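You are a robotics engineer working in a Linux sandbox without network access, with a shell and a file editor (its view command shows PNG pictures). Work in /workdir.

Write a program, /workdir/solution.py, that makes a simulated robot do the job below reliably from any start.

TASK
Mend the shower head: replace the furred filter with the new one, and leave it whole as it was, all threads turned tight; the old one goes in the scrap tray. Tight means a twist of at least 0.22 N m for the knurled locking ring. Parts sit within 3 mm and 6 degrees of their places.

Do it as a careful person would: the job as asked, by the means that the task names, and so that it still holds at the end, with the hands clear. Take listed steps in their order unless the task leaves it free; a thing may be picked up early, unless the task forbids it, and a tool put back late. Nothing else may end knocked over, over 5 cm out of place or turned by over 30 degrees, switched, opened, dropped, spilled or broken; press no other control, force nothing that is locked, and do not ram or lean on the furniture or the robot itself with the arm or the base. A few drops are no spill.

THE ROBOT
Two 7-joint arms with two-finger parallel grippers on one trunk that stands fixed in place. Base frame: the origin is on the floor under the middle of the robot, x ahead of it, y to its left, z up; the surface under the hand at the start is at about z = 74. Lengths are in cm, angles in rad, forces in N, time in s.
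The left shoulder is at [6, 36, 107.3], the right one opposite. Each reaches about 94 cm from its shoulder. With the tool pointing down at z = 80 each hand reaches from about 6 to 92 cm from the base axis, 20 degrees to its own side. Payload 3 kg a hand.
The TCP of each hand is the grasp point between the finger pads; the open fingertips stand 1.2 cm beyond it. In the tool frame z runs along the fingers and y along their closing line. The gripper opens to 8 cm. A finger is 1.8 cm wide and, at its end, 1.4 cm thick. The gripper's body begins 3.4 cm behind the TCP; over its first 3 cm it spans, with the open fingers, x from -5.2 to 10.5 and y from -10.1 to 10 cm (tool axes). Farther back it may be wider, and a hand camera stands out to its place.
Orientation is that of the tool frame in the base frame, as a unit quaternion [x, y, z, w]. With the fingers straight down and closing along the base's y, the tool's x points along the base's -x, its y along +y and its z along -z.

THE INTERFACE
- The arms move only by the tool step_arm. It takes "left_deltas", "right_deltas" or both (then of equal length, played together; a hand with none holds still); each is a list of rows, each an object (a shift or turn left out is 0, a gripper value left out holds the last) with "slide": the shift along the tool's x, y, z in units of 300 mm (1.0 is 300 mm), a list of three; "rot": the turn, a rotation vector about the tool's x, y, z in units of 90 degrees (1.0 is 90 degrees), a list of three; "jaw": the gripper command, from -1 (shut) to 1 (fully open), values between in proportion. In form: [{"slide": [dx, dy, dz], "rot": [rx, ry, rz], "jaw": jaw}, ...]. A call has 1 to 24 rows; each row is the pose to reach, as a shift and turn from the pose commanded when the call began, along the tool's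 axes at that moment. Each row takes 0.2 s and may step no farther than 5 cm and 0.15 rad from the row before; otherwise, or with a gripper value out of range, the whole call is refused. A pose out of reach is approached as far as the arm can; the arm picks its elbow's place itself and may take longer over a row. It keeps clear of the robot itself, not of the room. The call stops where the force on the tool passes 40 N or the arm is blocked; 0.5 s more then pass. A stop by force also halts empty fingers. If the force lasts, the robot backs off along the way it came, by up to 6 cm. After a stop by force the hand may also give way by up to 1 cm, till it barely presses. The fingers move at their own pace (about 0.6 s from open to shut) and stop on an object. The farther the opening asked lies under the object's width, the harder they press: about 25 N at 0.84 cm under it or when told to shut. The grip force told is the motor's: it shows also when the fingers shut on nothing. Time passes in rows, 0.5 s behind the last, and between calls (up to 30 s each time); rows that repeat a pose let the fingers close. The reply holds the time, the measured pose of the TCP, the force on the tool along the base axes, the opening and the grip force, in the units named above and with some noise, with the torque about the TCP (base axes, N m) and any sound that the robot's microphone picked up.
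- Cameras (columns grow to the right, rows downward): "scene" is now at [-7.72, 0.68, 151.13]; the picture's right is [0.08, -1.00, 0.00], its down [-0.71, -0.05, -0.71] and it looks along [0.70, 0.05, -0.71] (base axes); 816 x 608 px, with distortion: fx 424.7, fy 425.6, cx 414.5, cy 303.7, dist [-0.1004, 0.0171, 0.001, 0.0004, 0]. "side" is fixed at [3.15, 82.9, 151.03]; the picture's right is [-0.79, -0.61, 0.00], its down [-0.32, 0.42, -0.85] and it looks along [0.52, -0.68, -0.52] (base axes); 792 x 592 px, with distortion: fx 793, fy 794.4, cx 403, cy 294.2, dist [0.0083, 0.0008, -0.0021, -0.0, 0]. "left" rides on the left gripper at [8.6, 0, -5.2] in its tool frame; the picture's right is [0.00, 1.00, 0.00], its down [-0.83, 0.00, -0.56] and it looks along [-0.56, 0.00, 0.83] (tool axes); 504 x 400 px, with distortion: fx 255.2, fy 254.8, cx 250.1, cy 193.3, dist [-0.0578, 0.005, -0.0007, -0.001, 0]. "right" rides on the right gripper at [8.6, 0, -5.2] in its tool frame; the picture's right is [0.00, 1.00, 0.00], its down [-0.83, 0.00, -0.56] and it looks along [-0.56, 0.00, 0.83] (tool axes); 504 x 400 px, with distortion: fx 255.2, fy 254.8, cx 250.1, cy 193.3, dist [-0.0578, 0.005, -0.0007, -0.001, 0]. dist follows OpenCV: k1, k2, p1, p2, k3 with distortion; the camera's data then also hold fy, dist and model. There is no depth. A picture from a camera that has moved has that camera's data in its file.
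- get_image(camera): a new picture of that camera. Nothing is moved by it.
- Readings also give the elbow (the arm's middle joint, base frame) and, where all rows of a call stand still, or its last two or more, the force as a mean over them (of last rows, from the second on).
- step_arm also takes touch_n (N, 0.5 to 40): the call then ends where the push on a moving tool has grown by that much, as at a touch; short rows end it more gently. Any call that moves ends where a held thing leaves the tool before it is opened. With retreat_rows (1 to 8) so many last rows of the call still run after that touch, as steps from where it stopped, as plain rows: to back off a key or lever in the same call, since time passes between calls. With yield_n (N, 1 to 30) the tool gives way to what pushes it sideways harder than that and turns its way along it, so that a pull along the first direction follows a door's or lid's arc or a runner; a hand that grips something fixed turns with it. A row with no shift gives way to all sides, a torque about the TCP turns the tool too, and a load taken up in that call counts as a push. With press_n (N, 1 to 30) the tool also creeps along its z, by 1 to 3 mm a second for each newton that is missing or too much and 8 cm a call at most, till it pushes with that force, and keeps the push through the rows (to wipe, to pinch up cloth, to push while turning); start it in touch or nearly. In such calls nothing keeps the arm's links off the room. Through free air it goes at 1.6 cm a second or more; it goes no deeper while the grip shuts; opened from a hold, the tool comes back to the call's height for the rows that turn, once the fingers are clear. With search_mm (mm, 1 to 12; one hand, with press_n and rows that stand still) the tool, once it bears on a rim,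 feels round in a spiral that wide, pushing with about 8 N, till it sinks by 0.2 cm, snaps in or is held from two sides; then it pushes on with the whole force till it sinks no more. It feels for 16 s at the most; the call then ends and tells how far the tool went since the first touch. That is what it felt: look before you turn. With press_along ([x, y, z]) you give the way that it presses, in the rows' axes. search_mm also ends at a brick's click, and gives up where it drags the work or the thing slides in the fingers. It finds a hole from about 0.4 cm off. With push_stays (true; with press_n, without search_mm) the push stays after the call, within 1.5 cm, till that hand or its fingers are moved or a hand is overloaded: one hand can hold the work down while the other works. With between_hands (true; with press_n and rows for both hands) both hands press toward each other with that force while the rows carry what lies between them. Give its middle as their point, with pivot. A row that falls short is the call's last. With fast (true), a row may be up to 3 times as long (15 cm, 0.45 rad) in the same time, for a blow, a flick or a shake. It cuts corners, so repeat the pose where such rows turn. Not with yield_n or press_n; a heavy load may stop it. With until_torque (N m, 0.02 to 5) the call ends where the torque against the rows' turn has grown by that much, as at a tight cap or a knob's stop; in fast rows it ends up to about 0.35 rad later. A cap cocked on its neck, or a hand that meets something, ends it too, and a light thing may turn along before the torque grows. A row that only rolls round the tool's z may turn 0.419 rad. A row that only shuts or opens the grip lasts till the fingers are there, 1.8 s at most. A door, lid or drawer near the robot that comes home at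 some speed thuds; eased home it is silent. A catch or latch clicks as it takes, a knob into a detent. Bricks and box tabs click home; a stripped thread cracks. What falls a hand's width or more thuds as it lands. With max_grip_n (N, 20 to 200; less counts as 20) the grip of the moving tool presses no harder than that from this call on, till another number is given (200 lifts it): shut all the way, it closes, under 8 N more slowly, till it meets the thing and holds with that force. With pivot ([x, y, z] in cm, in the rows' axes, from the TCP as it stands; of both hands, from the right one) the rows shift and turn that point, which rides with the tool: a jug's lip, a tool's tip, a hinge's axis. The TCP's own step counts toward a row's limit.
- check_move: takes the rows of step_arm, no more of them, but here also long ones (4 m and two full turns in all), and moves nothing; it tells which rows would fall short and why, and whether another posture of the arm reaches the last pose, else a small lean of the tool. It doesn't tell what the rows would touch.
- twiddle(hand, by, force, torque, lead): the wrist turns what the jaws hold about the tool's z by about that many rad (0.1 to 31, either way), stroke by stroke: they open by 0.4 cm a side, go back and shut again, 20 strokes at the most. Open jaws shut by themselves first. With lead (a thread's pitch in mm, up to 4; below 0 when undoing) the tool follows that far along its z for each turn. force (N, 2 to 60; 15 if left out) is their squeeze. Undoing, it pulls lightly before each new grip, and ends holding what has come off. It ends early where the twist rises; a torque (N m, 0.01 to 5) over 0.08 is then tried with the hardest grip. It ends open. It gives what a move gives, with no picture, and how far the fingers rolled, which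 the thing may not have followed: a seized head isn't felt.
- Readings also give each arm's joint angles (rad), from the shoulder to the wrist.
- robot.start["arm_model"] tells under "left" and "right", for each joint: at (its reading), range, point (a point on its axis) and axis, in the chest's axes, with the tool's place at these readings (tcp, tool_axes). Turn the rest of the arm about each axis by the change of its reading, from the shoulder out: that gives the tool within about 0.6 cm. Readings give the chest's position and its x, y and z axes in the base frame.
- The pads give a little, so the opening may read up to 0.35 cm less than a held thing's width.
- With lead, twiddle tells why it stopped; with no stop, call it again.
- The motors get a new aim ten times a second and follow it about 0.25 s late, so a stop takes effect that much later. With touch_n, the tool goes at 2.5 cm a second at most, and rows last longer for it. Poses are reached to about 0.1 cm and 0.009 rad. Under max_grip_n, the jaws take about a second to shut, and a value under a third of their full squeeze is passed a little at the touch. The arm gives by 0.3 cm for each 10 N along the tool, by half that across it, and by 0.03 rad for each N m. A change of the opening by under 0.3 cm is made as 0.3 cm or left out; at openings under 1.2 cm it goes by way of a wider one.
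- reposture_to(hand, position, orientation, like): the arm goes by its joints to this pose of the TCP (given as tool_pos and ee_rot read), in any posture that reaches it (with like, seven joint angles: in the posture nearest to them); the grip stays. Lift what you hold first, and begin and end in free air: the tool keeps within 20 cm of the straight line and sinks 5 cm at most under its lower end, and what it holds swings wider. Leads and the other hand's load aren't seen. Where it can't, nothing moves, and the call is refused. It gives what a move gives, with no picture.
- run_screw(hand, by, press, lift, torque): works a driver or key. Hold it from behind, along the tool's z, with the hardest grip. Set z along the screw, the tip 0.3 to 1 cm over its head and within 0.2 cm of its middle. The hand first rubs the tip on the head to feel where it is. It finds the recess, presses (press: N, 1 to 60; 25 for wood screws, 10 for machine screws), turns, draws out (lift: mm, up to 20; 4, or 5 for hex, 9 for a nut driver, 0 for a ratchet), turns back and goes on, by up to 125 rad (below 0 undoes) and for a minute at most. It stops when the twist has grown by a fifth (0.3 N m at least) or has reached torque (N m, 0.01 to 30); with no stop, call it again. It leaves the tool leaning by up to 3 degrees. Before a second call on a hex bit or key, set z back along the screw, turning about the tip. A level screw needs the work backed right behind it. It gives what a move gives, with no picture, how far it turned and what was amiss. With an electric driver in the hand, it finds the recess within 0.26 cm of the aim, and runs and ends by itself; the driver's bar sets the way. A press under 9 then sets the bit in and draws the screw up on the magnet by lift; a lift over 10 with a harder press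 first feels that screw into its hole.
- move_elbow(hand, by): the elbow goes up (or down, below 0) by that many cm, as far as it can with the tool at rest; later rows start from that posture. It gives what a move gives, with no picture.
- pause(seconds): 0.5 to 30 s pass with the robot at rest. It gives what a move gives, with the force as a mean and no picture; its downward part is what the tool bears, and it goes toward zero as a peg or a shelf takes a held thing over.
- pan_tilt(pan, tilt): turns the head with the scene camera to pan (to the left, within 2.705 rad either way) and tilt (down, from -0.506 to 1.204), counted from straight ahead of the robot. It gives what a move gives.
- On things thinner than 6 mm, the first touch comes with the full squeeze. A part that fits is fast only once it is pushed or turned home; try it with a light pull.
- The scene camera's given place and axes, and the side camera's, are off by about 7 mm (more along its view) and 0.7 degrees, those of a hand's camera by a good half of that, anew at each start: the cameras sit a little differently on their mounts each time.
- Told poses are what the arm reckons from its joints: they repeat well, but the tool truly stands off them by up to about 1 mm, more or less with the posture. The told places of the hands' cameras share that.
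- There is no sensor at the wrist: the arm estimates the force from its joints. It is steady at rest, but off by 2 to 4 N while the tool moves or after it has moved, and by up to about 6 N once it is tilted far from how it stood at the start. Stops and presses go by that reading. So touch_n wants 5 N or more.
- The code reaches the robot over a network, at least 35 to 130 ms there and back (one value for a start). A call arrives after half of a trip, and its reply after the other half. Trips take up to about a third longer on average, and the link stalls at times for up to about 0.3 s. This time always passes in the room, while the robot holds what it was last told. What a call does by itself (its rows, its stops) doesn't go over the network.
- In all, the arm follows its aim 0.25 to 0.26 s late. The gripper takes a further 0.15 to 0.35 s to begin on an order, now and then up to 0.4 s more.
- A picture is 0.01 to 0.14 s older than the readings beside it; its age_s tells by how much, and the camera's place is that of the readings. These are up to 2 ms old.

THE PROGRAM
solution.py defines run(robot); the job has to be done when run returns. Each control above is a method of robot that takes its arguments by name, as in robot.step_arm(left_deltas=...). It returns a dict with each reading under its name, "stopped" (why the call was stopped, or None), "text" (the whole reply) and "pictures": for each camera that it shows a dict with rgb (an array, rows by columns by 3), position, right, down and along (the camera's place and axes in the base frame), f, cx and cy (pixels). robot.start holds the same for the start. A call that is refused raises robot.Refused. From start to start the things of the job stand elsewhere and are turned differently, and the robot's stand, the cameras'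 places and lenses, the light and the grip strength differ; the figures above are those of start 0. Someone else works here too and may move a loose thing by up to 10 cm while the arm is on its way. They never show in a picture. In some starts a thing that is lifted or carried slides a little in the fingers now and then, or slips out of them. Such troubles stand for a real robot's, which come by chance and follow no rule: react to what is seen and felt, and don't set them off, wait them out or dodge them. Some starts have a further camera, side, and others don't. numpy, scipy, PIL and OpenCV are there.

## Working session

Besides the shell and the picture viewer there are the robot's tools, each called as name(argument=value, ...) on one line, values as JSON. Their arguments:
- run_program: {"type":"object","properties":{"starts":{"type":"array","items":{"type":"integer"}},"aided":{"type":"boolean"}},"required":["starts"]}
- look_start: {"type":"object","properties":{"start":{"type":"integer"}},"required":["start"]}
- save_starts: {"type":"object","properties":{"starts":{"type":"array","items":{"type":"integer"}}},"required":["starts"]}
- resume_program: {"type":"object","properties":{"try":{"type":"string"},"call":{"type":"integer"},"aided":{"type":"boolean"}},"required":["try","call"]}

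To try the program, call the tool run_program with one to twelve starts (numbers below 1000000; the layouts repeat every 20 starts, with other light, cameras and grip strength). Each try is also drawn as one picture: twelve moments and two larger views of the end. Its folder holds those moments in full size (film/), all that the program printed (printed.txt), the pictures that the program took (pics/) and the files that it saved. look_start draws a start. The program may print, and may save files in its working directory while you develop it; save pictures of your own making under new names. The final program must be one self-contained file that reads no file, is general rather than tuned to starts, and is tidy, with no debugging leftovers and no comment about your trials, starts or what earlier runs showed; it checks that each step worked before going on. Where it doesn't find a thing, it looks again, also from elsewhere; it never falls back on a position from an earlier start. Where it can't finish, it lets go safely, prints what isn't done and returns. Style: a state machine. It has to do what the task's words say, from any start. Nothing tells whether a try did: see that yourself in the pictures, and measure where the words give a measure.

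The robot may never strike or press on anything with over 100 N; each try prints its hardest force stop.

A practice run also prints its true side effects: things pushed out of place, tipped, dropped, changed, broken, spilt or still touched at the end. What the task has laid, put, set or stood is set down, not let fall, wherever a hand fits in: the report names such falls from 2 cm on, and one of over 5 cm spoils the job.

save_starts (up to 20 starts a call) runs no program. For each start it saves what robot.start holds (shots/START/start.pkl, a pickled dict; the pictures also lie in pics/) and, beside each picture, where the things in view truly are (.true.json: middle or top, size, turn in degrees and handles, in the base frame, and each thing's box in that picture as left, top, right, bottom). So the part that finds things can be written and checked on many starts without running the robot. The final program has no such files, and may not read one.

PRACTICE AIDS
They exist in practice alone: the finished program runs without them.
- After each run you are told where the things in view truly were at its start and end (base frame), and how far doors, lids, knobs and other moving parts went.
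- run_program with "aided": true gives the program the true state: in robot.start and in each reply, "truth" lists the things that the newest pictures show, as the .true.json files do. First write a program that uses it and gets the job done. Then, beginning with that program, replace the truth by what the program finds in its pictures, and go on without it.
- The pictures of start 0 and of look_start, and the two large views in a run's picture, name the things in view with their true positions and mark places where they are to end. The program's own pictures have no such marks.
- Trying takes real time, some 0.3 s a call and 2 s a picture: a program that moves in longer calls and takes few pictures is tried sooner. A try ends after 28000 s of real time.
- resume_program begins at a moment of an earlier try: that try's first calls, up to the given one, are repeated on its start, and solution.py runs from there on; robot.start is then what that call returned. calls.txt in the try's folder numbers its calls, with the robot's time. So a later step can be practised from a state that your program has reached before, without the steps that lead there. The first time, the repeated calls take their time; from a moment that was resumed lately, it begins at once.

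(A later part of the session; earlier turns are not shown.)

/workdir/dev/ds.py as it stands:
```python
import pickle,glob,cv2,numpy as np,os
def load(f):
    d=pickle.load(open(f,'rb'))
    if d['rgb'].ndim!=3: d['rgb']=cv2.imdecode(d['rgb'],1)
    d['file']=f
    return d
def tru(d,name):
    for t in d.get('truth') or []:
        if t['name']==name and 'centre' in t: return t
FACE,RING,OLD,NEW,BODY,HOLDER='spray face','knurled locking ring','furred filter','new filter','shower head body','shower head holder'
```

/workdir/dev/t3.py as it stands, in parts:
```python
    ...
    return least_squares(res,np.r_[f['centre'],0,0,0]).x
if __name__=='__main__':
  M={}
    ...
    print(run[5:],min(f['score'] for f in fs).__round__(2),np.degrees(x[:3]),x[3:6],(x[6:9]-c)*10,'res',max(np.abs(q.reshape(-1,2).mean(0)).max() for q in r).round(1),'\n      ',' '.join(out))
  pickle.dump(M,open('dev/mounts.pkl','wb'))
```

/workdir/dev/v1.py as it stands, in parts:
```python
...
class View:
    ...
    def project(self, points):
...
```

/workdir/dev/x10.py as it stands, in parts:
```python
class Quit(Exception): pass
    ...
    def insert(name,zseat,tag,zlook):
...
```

View /workdir/dev/b1.png

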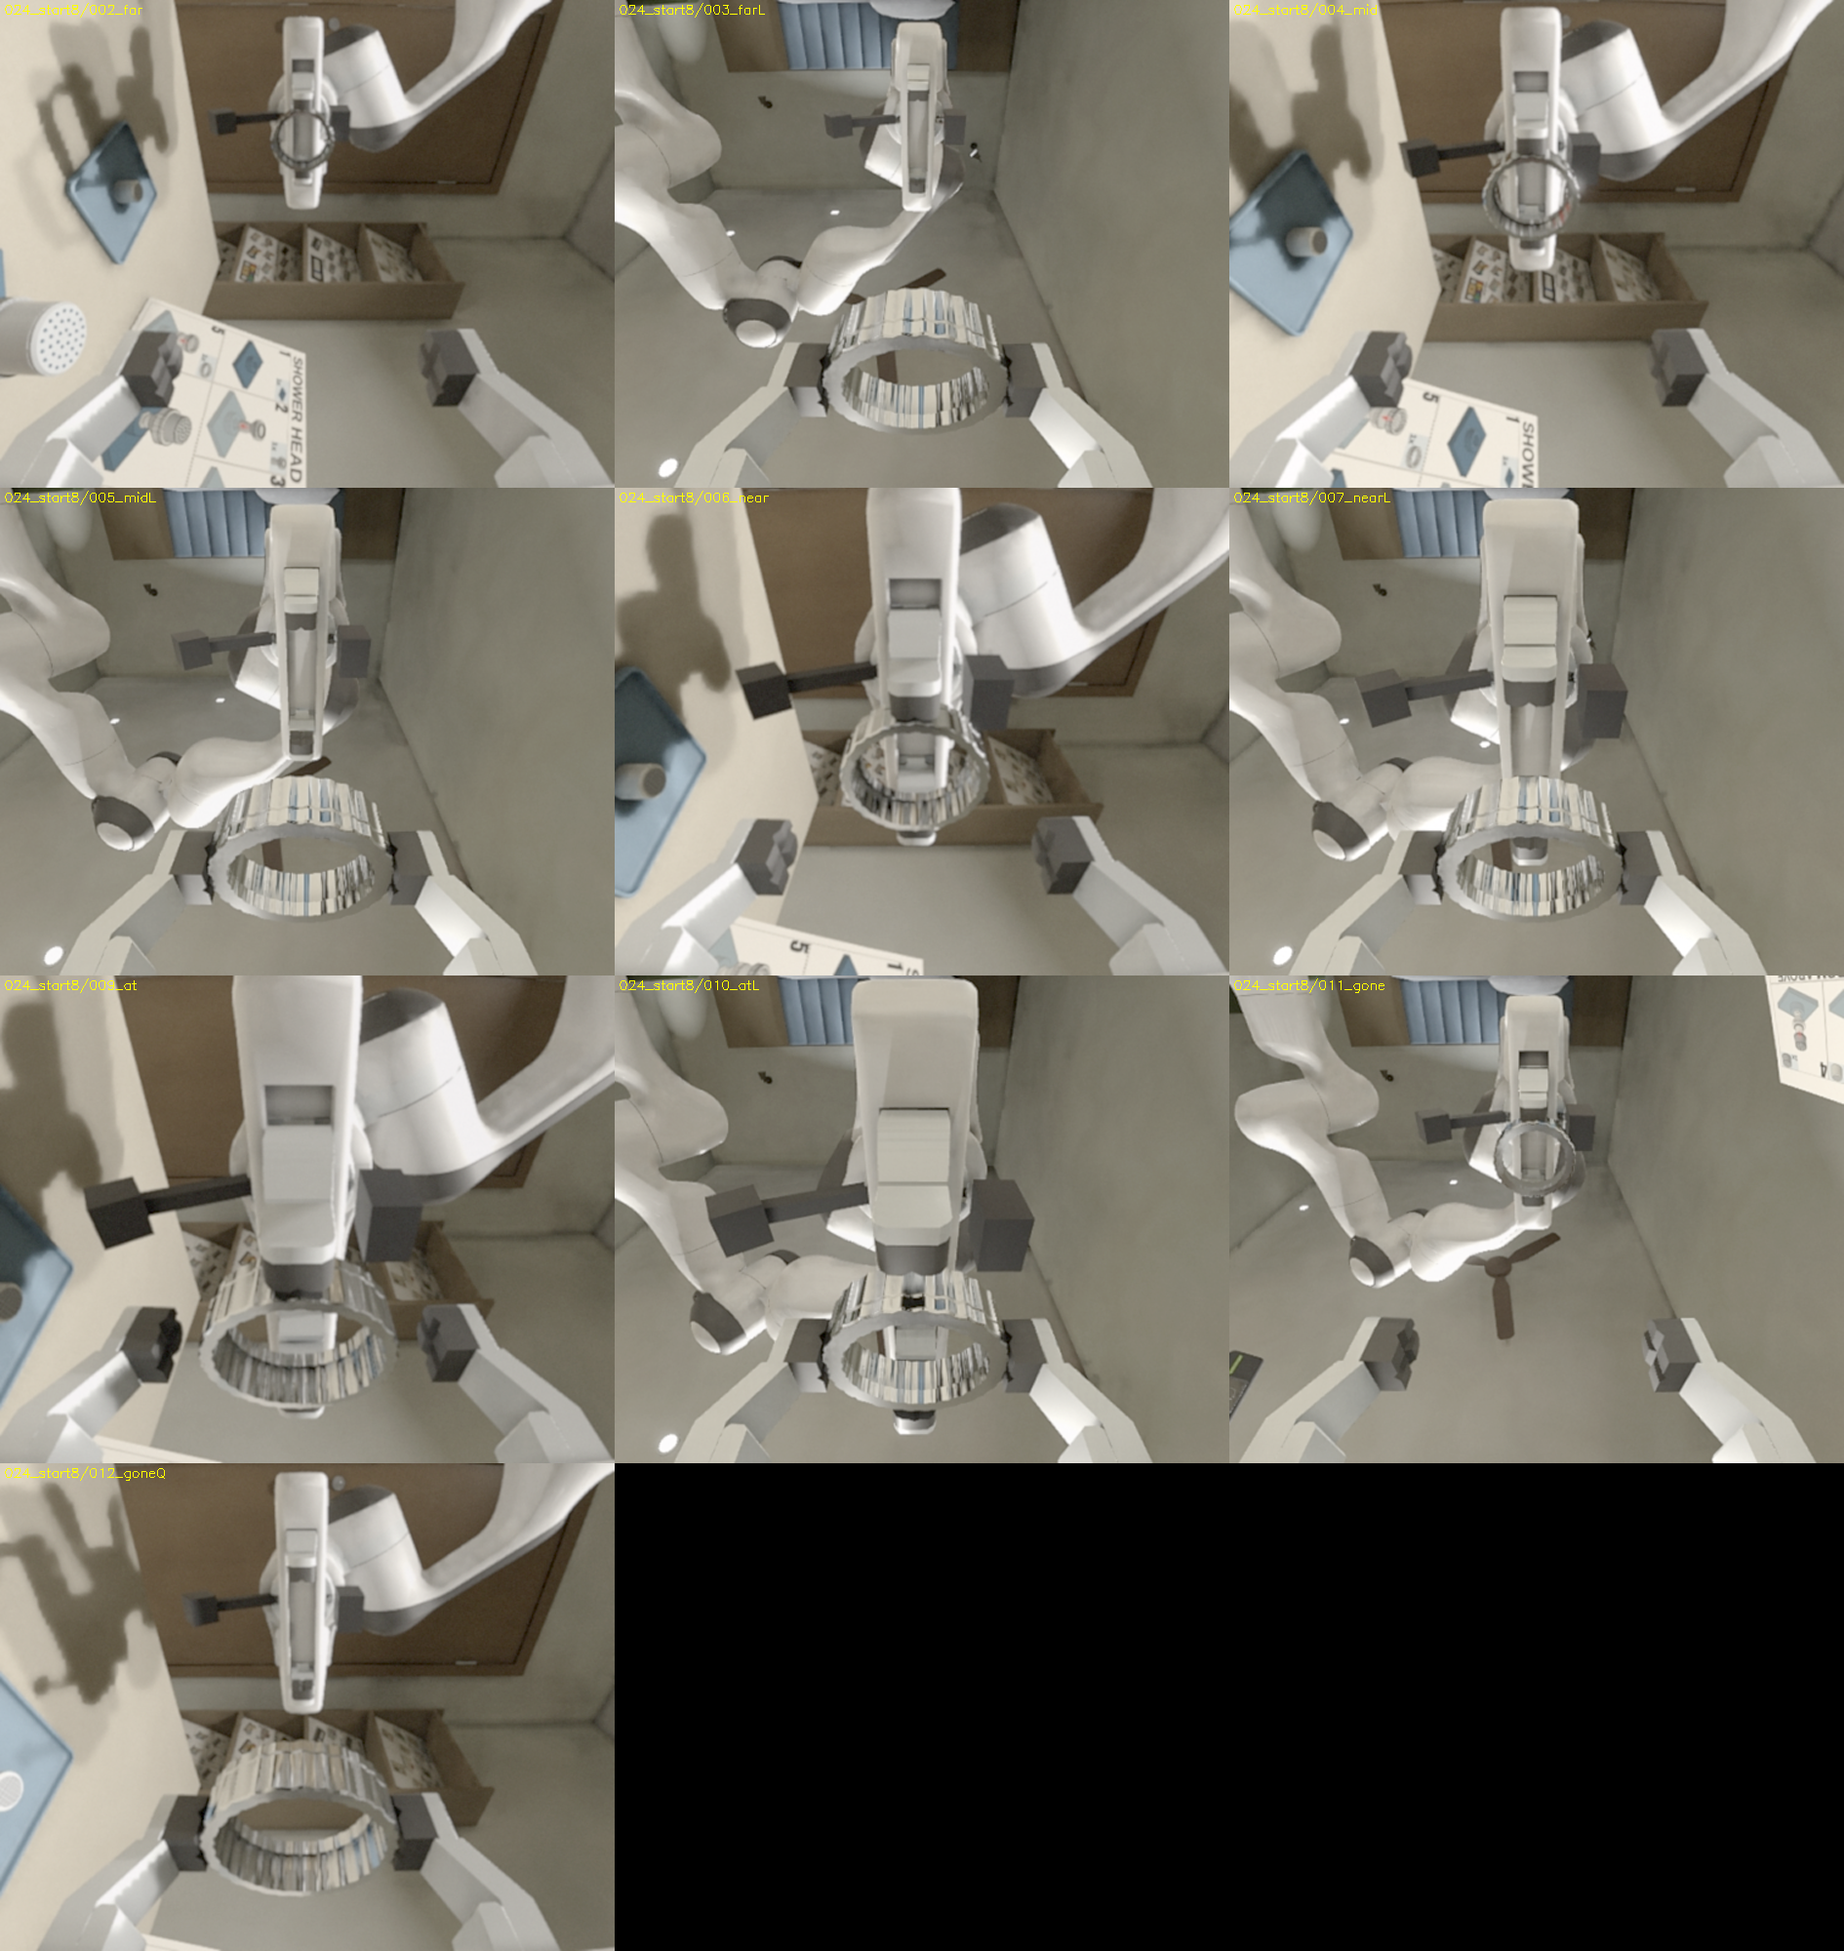

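View /workdir/dev/a.png

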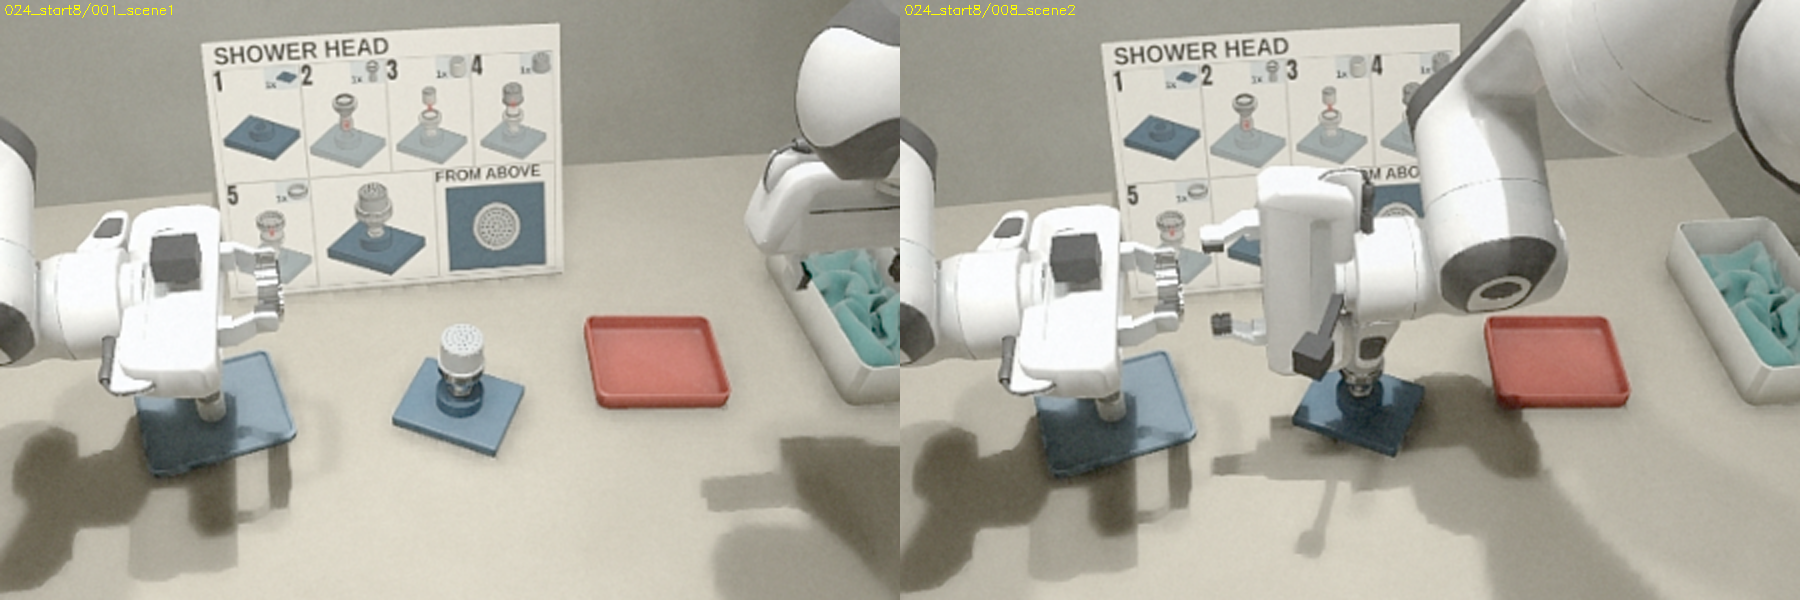

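```bash
cd /workdir; cat > dev/t4.py <<'E'
import sys; sys.path.insert(0,'dev')
from ds import *; from v1 import *
M=pickle.load(open('dev/mounts.pkl','rb'))
def crop(f,name,half,dz=0,size=460):
    f=glob.glob('runs/'+f+'.pkl')[0]; d=load(f); run=os.path.dirname(f)
    v=View(d,M.get(run,np.zeros(6)) if d['cam']=='left' else np.zeros(6)); c=np.array(tru(d,name)['centre'])+[0,0,dz]
    u=v.project(c); k=half*255/np.dot(c-v.place,v.axes[2]); s=size/(2*k)
    A=np.array([[s,0,size/2-s*u[0]],[0,s,size/2-s*u[1]]])
    im=cv2.warpAffine(d['rgb'][:,:,::-1],A,(size,size),flags=cv2.INTER_CUBIC).astype(float)
    im=(255*np.clip(im/np.percentile(im[size//4:-size//4,size//4:-size//4],99),0,1)**0.6).astype(np.uint8)
    cv2.putText(im,f[5:-4],(4,14),0,0.45,(0,255,255),1)
    return im
if __name__=='__main__':
  L=[('012_start8/*newin_over',BODY,4,2.5),('011_start4/*newin_over',BODY,4,2.5),('012_start8/*old_L',BODY,4,3.5),('012_start8/*newin_left',BODY,4,3.5),
   ('012_start8/*new_pre',NEW,3,0),('012_start8/*newin_over',NEW,3,0),('012_start8/*face_pre',FACE,4,0),('012_start8/*facein_over',FACE,4,0),
   ('012_start8/*ring24.5',RING,4,0),('012_start8/*ring2_pre',RING,4,0),('012_start8/*ringin_over',RING,4,0),('024_start8/*goneQ',RING,4,0)]
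  ims=[crop(*a) for a in L]
  cv2.imwrite('dev/a.png',np.vstack([np.hstack(ims[i:i+4]) for i in range(0,12,4)]))
E
python3 dev/t4.py
```

```text
(no output)
```

View /workdir/dev/a.png

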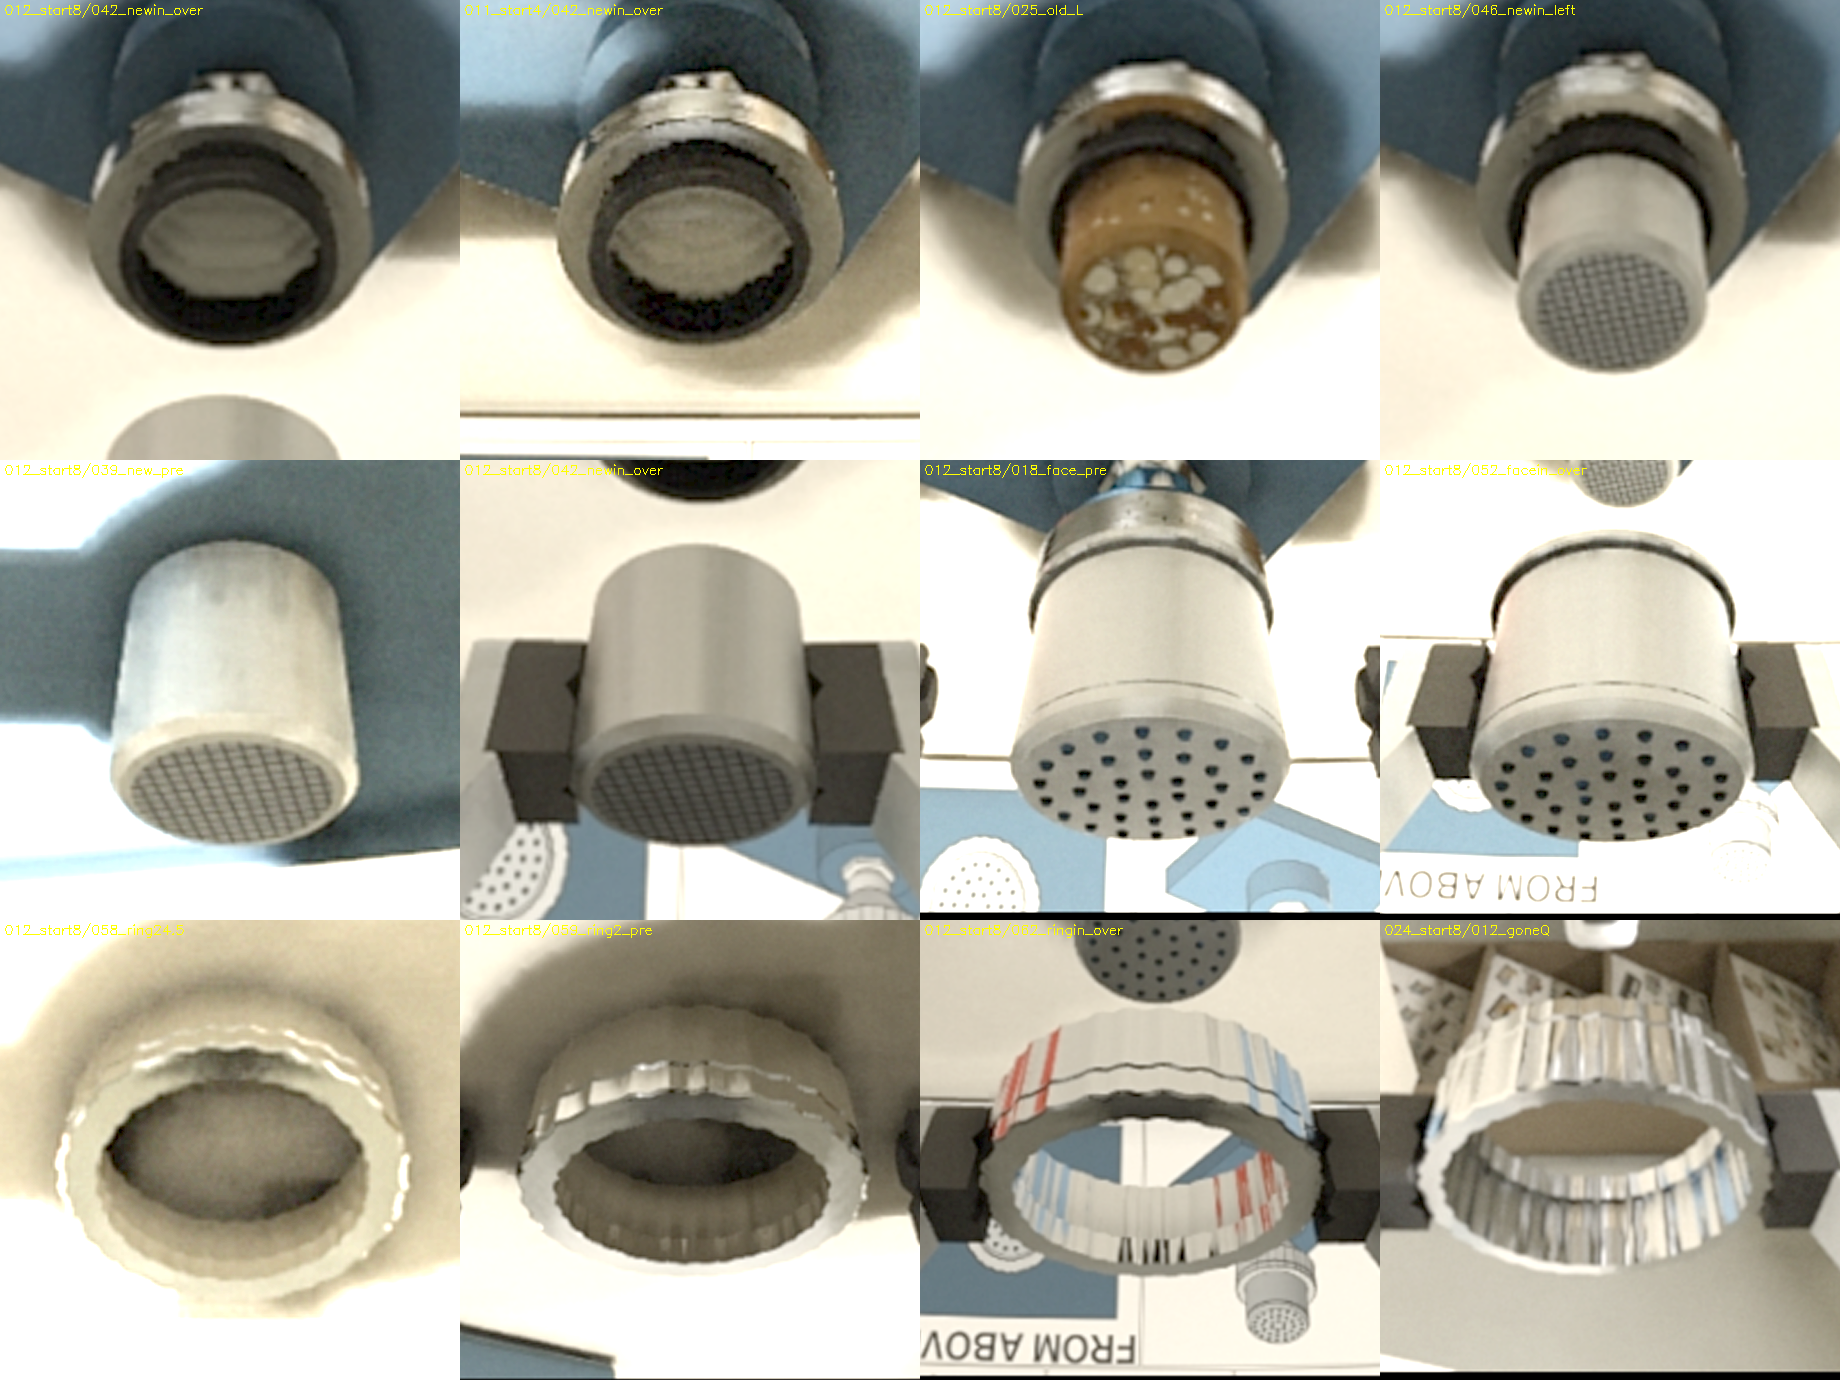

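```bash
cd /workdir; ls dev; cat dev/lib1.py; cat dev/x10.py
```

```text
a.png
b.png
b1.png
b2.png
b3.png
b4.png
ds.py
geo.py
lib0.py
lib1.py
m.py
mont.py
mounts.pkl
scenes0.png
scenes1.png
t.py
t1.py
t2.py
t3.py
t4.py
tab.py
v1.py
x1.py
x10.py
x11.py
x12.py
x2.py
x3.py
x4.py
x5.py
x6.py
x7.py
x8.py
x9.py
zoom.py
import numpy as np, cv2, pickle, json
from scipy.spatial.transform import Rotation as Rot
LOG=open('log.txt','w')
def log(*a):
    print(*a,file=LOG); LOG.flush()
def down(yaw=0.0):
    return Rot.from_euler('z',yaw).as_matrix()@np.diag([-1.,1.,-1.])
COUNT=[0]
class Arm:
    def __init__(s,robot,side):
        s.r=robot; s.side=side; s.read(robot.start); s.cp=s.pos.copy(); s.cR=s.R.copy()
    def read(s,rep):
        k=s.side; s.last=rep
        if k+'_tool_pos' not in rep: return rep
        s.pos=np.array(rep[k+'_tool_pos'],float); s.R=Rot.from_quat(rep[k+'_ee_rot']).as_matrix()
        s.force=np.array(rep[k+'_ft_force']); s.mom=np.array(rep[k+'_moment']); s.width=rep[k+'_gripper_width']; s.grip=rep[k+'_finger_force']
        s.t=rep['t']
        keys=('t:','left_','right_','chest','head pan','left joints','right joints','taken')
        x=' | '.join(l for l in rep['text'].split('\n') if not l.startswith(keys))
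        if x: log('   >>',s.t,x[:300])
        return rep
    @property
    def yaw(s): return np.arctan2(-s.R[1,0],-s.R[0,0])
    def say(s,tag):
        log(tag,s.side,'t',s.t,'pos',s.pos,'yaw',round(s.yaw,3),'F',s.force,'M',s.mom,'w',s.width,'g',s.grip)
    def step(s,rows,**kw):
        return s.read(s.r.step_arm(**{s.side+'_deltas':rows},**kw))
    def sync(s): s.cp=s.pos.copy(); s.cR=s.R.copy()
    def go(s,pos=None,R=None,step=4.0,turn=0.13,hold=0,**kw):
        pos=s.cp.copy() if pos is None else np.array(pos,float); R=s.cR if R is None else R
        for _ in range(4):
            d=s.cR.T@(pos-s.cp); rv=Rot.from_matrix(s.cR.T@R).as_rotvec()
            if turn>0.15: rv[:2]=0
            n=max(1,int(np.ceil(max(np.linalg.norm(d)/step,np.linalg.norm(rv)/turn))))
            m=min(n,24-hold)
            rows=[dict(slide=list(d*(i+1)/n/30),rot=list(rv*(i+1)/n/(np.pi/2))) for i in range(m)]
            rows+= [dict(rows[-1]) for _ in range(hold)]
            rep=s.step(rows,**kw)
            s.cp=s.cp+s.cR@d*m/n; s.cR=s.cR@Rot.from_rotvec(rv*m/n).as_matrix()
            if rep['stopped'] or 'press_n' in kw or np.linalg.norm(s.pos-s.cp)>0.4: 
                s.sync()
            elif kw.get('touch_n') is None and turn<=0.15:
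                s.cp+=0.25*(s.pos-s.cp)
                s.cR=Rot.from_rotvec(0.25*Rot.from_matrix(s.R@s.cR.T).as_rotvec()).as_matrix()@s.cR
            if m==n or rep['stopped']: return rep
        return rep
    def jaw(s,w,**kw):
        return s.step([dict(jaw=float(np.clip(w/4-1,-1,1)))],**kw)
    def shot(s,tag,cam=None):
        rep=s.r.get_image(camera=cam or s.side)
        s.read(rep)
        p=rep['pictures'][cam or s.side]
        d=dict(p); d['pos']=s.pos.copy(); d['R']=s.R.copy(); d['truth']=rep.get('truth'); d['width']=s.width; d['cam']=cam or s.side
        d['rgb']=cv2.imencode('.png',p['rgb'])[1]
        COUNT[0]+=1
        pickle.dump(d,open(f'{COUNT[0]:03d}_{tag}.pkl','wb'))
        s.say(f'{COUNT[0]:03d}_{tag}'); brief(rep)
        return rep
def thing(rep,name):
    for t in rep.get('truth',[]):
        if t['name']==name and 'centre' in t: return t
def brief(rep):
    out=[]
    for t in rep.get('truth',[]):
        n=t['name']
        if 'towel' in n or 'tub' in n or 'leaflet' in n or 'centre' not in t: continue
        out.append(f"{n.split()[-1] if 'filter' not in n and 'tray' not in n else n[:3]} {t['centre']} y{t['yaw']:.0f} t{t['tilt']}")
    log('      ',' | '.join(out))
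class Quit(Exception): pass
FACE,RING,OLD,NEW,BODY='spray face','knurled locking ring','furred filter','new filter','shower head body'
def run(robot):
    try: job(robot)
    except Quit as e:
        print('QUIT',e.args[0]); log('QUIT',e.args[0])
        A,name=e.args[1:]
        A.jaw(8); A.go(A.pos+[0,0,5]); t=thing(A.shot('quit_up'),name); 
        A.go([42,42 if A.side=='left' else -42,104],down(0)); t=thing(A.shot('quit_scene','scene'),name) or t
        print(t)
        if t:
            c=t['centre']; A=ARMS['left' if c[1]>-12 else 'right']
            for h in (96,88): A.go([c[0],c[1],96]); A.go([c[0],c[1],h]); A.shot('quit_look')
            A.go([c[0],c[1],100])
ARMS={}
def job(robot):
    L=Arm(robot,'left'); Q=Arm(robot,'right'); ARMS.update(left=L,right=Q)
    known={}
    def note(rep):
        for t in rep['truth']:
            if 'centre' in t:
                if t['name'] in known and t['name'] not in held and np.linalg.norm(np.array(t['centre'])-known[t['name']])>1.0 and 'towel' not in t['name']:
                    print('MOVED',t['name'],known[t['name']],t['centre'],t.get('yaw'),t.get('tilt'),'t',L.t,Q.t); log('MOVED',t['name'])
                known[t['name']]=np.array(t['centre'])
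        return rep
    held=set(); rel={}
    def shot(A,tag,cam=None):
        rep=note(A.shot(tag,cam))
        for n in held:
            t=thing(rep,n)
            if t and rel[n][0] is A:
                r=A.R.T@(np.array(t['centre'])-A.pos)
                if rel[n][1] is not None and (np.linalg.norm(r-rel[n][1])>0.2 or abs(t['tilt']-rel[n][2])>2): print('SLID',n,rel[n][1].round(2),r.round(2),t['tilt'],tag,'t',A.t); log('SLID')
                rel[n]=[A,r,t['tilt']]
        return rep
    def check(A):
        if A.width<1 or 'left the tool' in A.last.get('text','') or A.grip<5: raise Quit(f'lost {held} t {A.t} at {A.pos}',A,list(held)[0])
    def look(A,name,ztop,tag,hs=(12,4.5),R=down(0)):
        for h in hs:
            for k in range(3):
                c=known[name].copy()
                A.go([c[0],c[1],max(A.cp[2],ztop+h)],R); A.go([c[0],c[1],ztop+h]); shot(A,f'{tag}{h}')
                if np.linalg.norm(known[name]-c)<0.5: break
        return known[name].copy()
    def pick(A,name,z,tag,g=25,R=down(0)):
        c=known[name]; A.go([c[0],c[1],z],R,step=2); shot(A,tag+'_pre'); A.jaw(0,max_grip_n=g); held.add(name); rel[name]=[A,None,0]; shot(A,tag+'_grip'); check(A)
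    def release(A,name,tag,w=8):
        shot(A,tag+'_set'); A.jaw(w); held.discard(name); A.go(A.cp+[0,0,6],step=2); A.jaw(8); shot(A,tag+'_left')
    def carry(A,xy,z,tag,R=down(0)):
        A.go([A.cp[0],A.cp[1],z],step=1.2); shot(A,tag+'_up'); check(A); A.go([xy[0],xy[1],z],R); shot(A,tag+'_over'); check(A)
    def setdown(A,name,z,tag,w=8):
        A.go([A.cp[0],A.cp[1],z+1.5]); shot(A,tag+'_low'); check(A); A.go(A.cp-[0,0,2.5],step=0.3,touch_n=5); release(A,name,tag,w)
    note(robot.start)
    G=25
    Q.go([42,-42,104],down(0)); L.go([42,42,104],down(0)); shot(L,'survey','scene')
    c=look(L,FACE,85.4,'head')
    for yaw,z in ((0.9,90),(-1.7,90),(-1.7,96)):
        L.go([c[0],c[1],z],down(yaw)); shot(L,'cal')
    c=known[FACE].copy()
    lo,hi=-1.7,0.85
    L.go([c[0],c[1],90],down(lo)); z=82.45; L.go([c[0],c[1],z],step=2); shot(L,'ring_pre')
    for s in range(11):
        L.jaw(0,max_grip_n=30 if s else 60)
        if L.width<5: raise Quit('ring grip',L,RING)
        z+=0.2*(hi-lo)/6.283
        L.go([c[0],c[1],z+(0.15 if s>=7 else 0)],down(hi),turn=0.15 if s in(0,7) else 0.3)
        if s in(0,4,7): shot(L,f'stroke{s}')
        if s>=7:
            L.go([c[0],c[1],z+0.9],step=0.4); rep=shot(L,'pull')
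            if thing(rep,FACE)['centre'][2]<84.0: break
            L.go([c[0],c[1],z],step=0.4)
        L.jaw(7.2); L.go([c[0],c[1],z],down(lo),turn=0.4)
    held.add(RING); rel[RING]=[L,None,0]
    pr=c[:2]+[-14,10]; pf=c[:2]+[-15,-3]
    carry(L,pr,90.5,'ring'); setdown(L,RING,75.4,'ring')
    L.go(L.cp+[0,0,10])
    look(L,FACE,85.4,'face',hs=(4.5,)); pick(L,FACE,84.8,'face'); carry(L,pf,91,'face'); setdown(L,FACE,76.8,'face')
    L.go([L.cp[0],L.cp[1],92]); 
    L.go([c[0],c[1],92]); shot(L,'old_L')
    L.go([42,42,100])
    Rq=down(0)
    c=known[OLD]
    if np.hypot(c[0]-6,c[1]+36)>78: Rq=Rot.from_rotvec([0,-0.2,0]).as_matrix()@down(0)
    look(Q,OLD,84.8,'old',R=Rq); pick(Q,OLD,84.1,'old',g=G,R=Rq)
    t=known['scrap tray']; carry(Q,t,90,'old',R=Rq); t=known['scrap tray']; Q.go([t[0],t[1],90]); setdown(Q,OLD,76.5,'old',w=5)
    Q.go(Q.cp+[0,0,10]); shot(Q,'scrap'); Q.go([42,-42,104])
    shot(L,'mid','scene')
    def insert(name,zseat,tag,zlook):
        for k in range(3):
            b=known[BODY].copy(); carry(L,b,zlook,tag)
            if np.linalg.norm(known[BODY]-b)<0.5: break
        b=known[BODY].copy(); r=L.R@rel[name][1]
        L.go([b[0]-r[0],b[1]-r[1],zseat-r[2]+(3.3 if name!=NEW else 1.2)]); shot(L,tag+'_near'); check(L)
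        L.go([b[0]-r[0],b[1]-r[1],zseat-r[2]-0.4],step=0.3,touch_n=5); shot(L,tag+'_touch')
        if known[name][2]>zseat+0.25:
            L.go(hold=3,press_n=8,search_mm=3); shot(L,tag+'_search'); print('search',tag,known[name])
    look(L,NEW,77.2,'new'); pick(L,NEW,76.5,'new',g=G); insert(NEW,83.4,'newin',89); release(L,NEW,'newin',5)
    L.go(L.cp+[0,0,2])
    look(L,FACE,77.4,'face2'); pick(L,FACE,76.8,'face2'); insert(FACE,83.7,'facein',92); release(L,FACE,'facein')
    L.go(L.cp+[0,0,2])
    look(L,RING,75.7,'ring2'); pick(L,RING,75.45,'ring2'); insert(RING,82.5,'ringin',92)
    c=known[BODY].copy(); turned=0
    y0=L.yaw; L.go(None,down(lo),press_n=4,until_torque=0.45); turned+=y0-L.yaw; shot(L,'tight0')
    for s in range(1,11):
        L.jaw(7.2); z=82.45+0.2*max(19.2-turned,0)/6.283; L.sync(); L.go([c[0],c[1],z],down(hi),turn=0.4); L.jaw(0,max_grip_n=30 if s<6 else 60)
        y0=L.yaw
        rep=L.go([c[0],c[1],z-0.2*2.55/6.283],down(lo),turn=0.3 if s<6 else 0.13,until_torque=0.45); turned+=y0-L.yaw; log('turned',turned); L.say('stroke')
        if s in(1,3,5) or s>6 or rep['stopped']: shot(L,f'tight{s}')
        if rep['stopped']: break
    print('turned',round(turned,2))
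    L.jaw(8); held.clear(); L.go([c[0],c[1],90],step=2); shot(L,'done'); L.go([c[0],c[1],97],down(0)); shot(L,'done2'); L.go([42,42,104],down(0)); shot(L,'end','scene')
```

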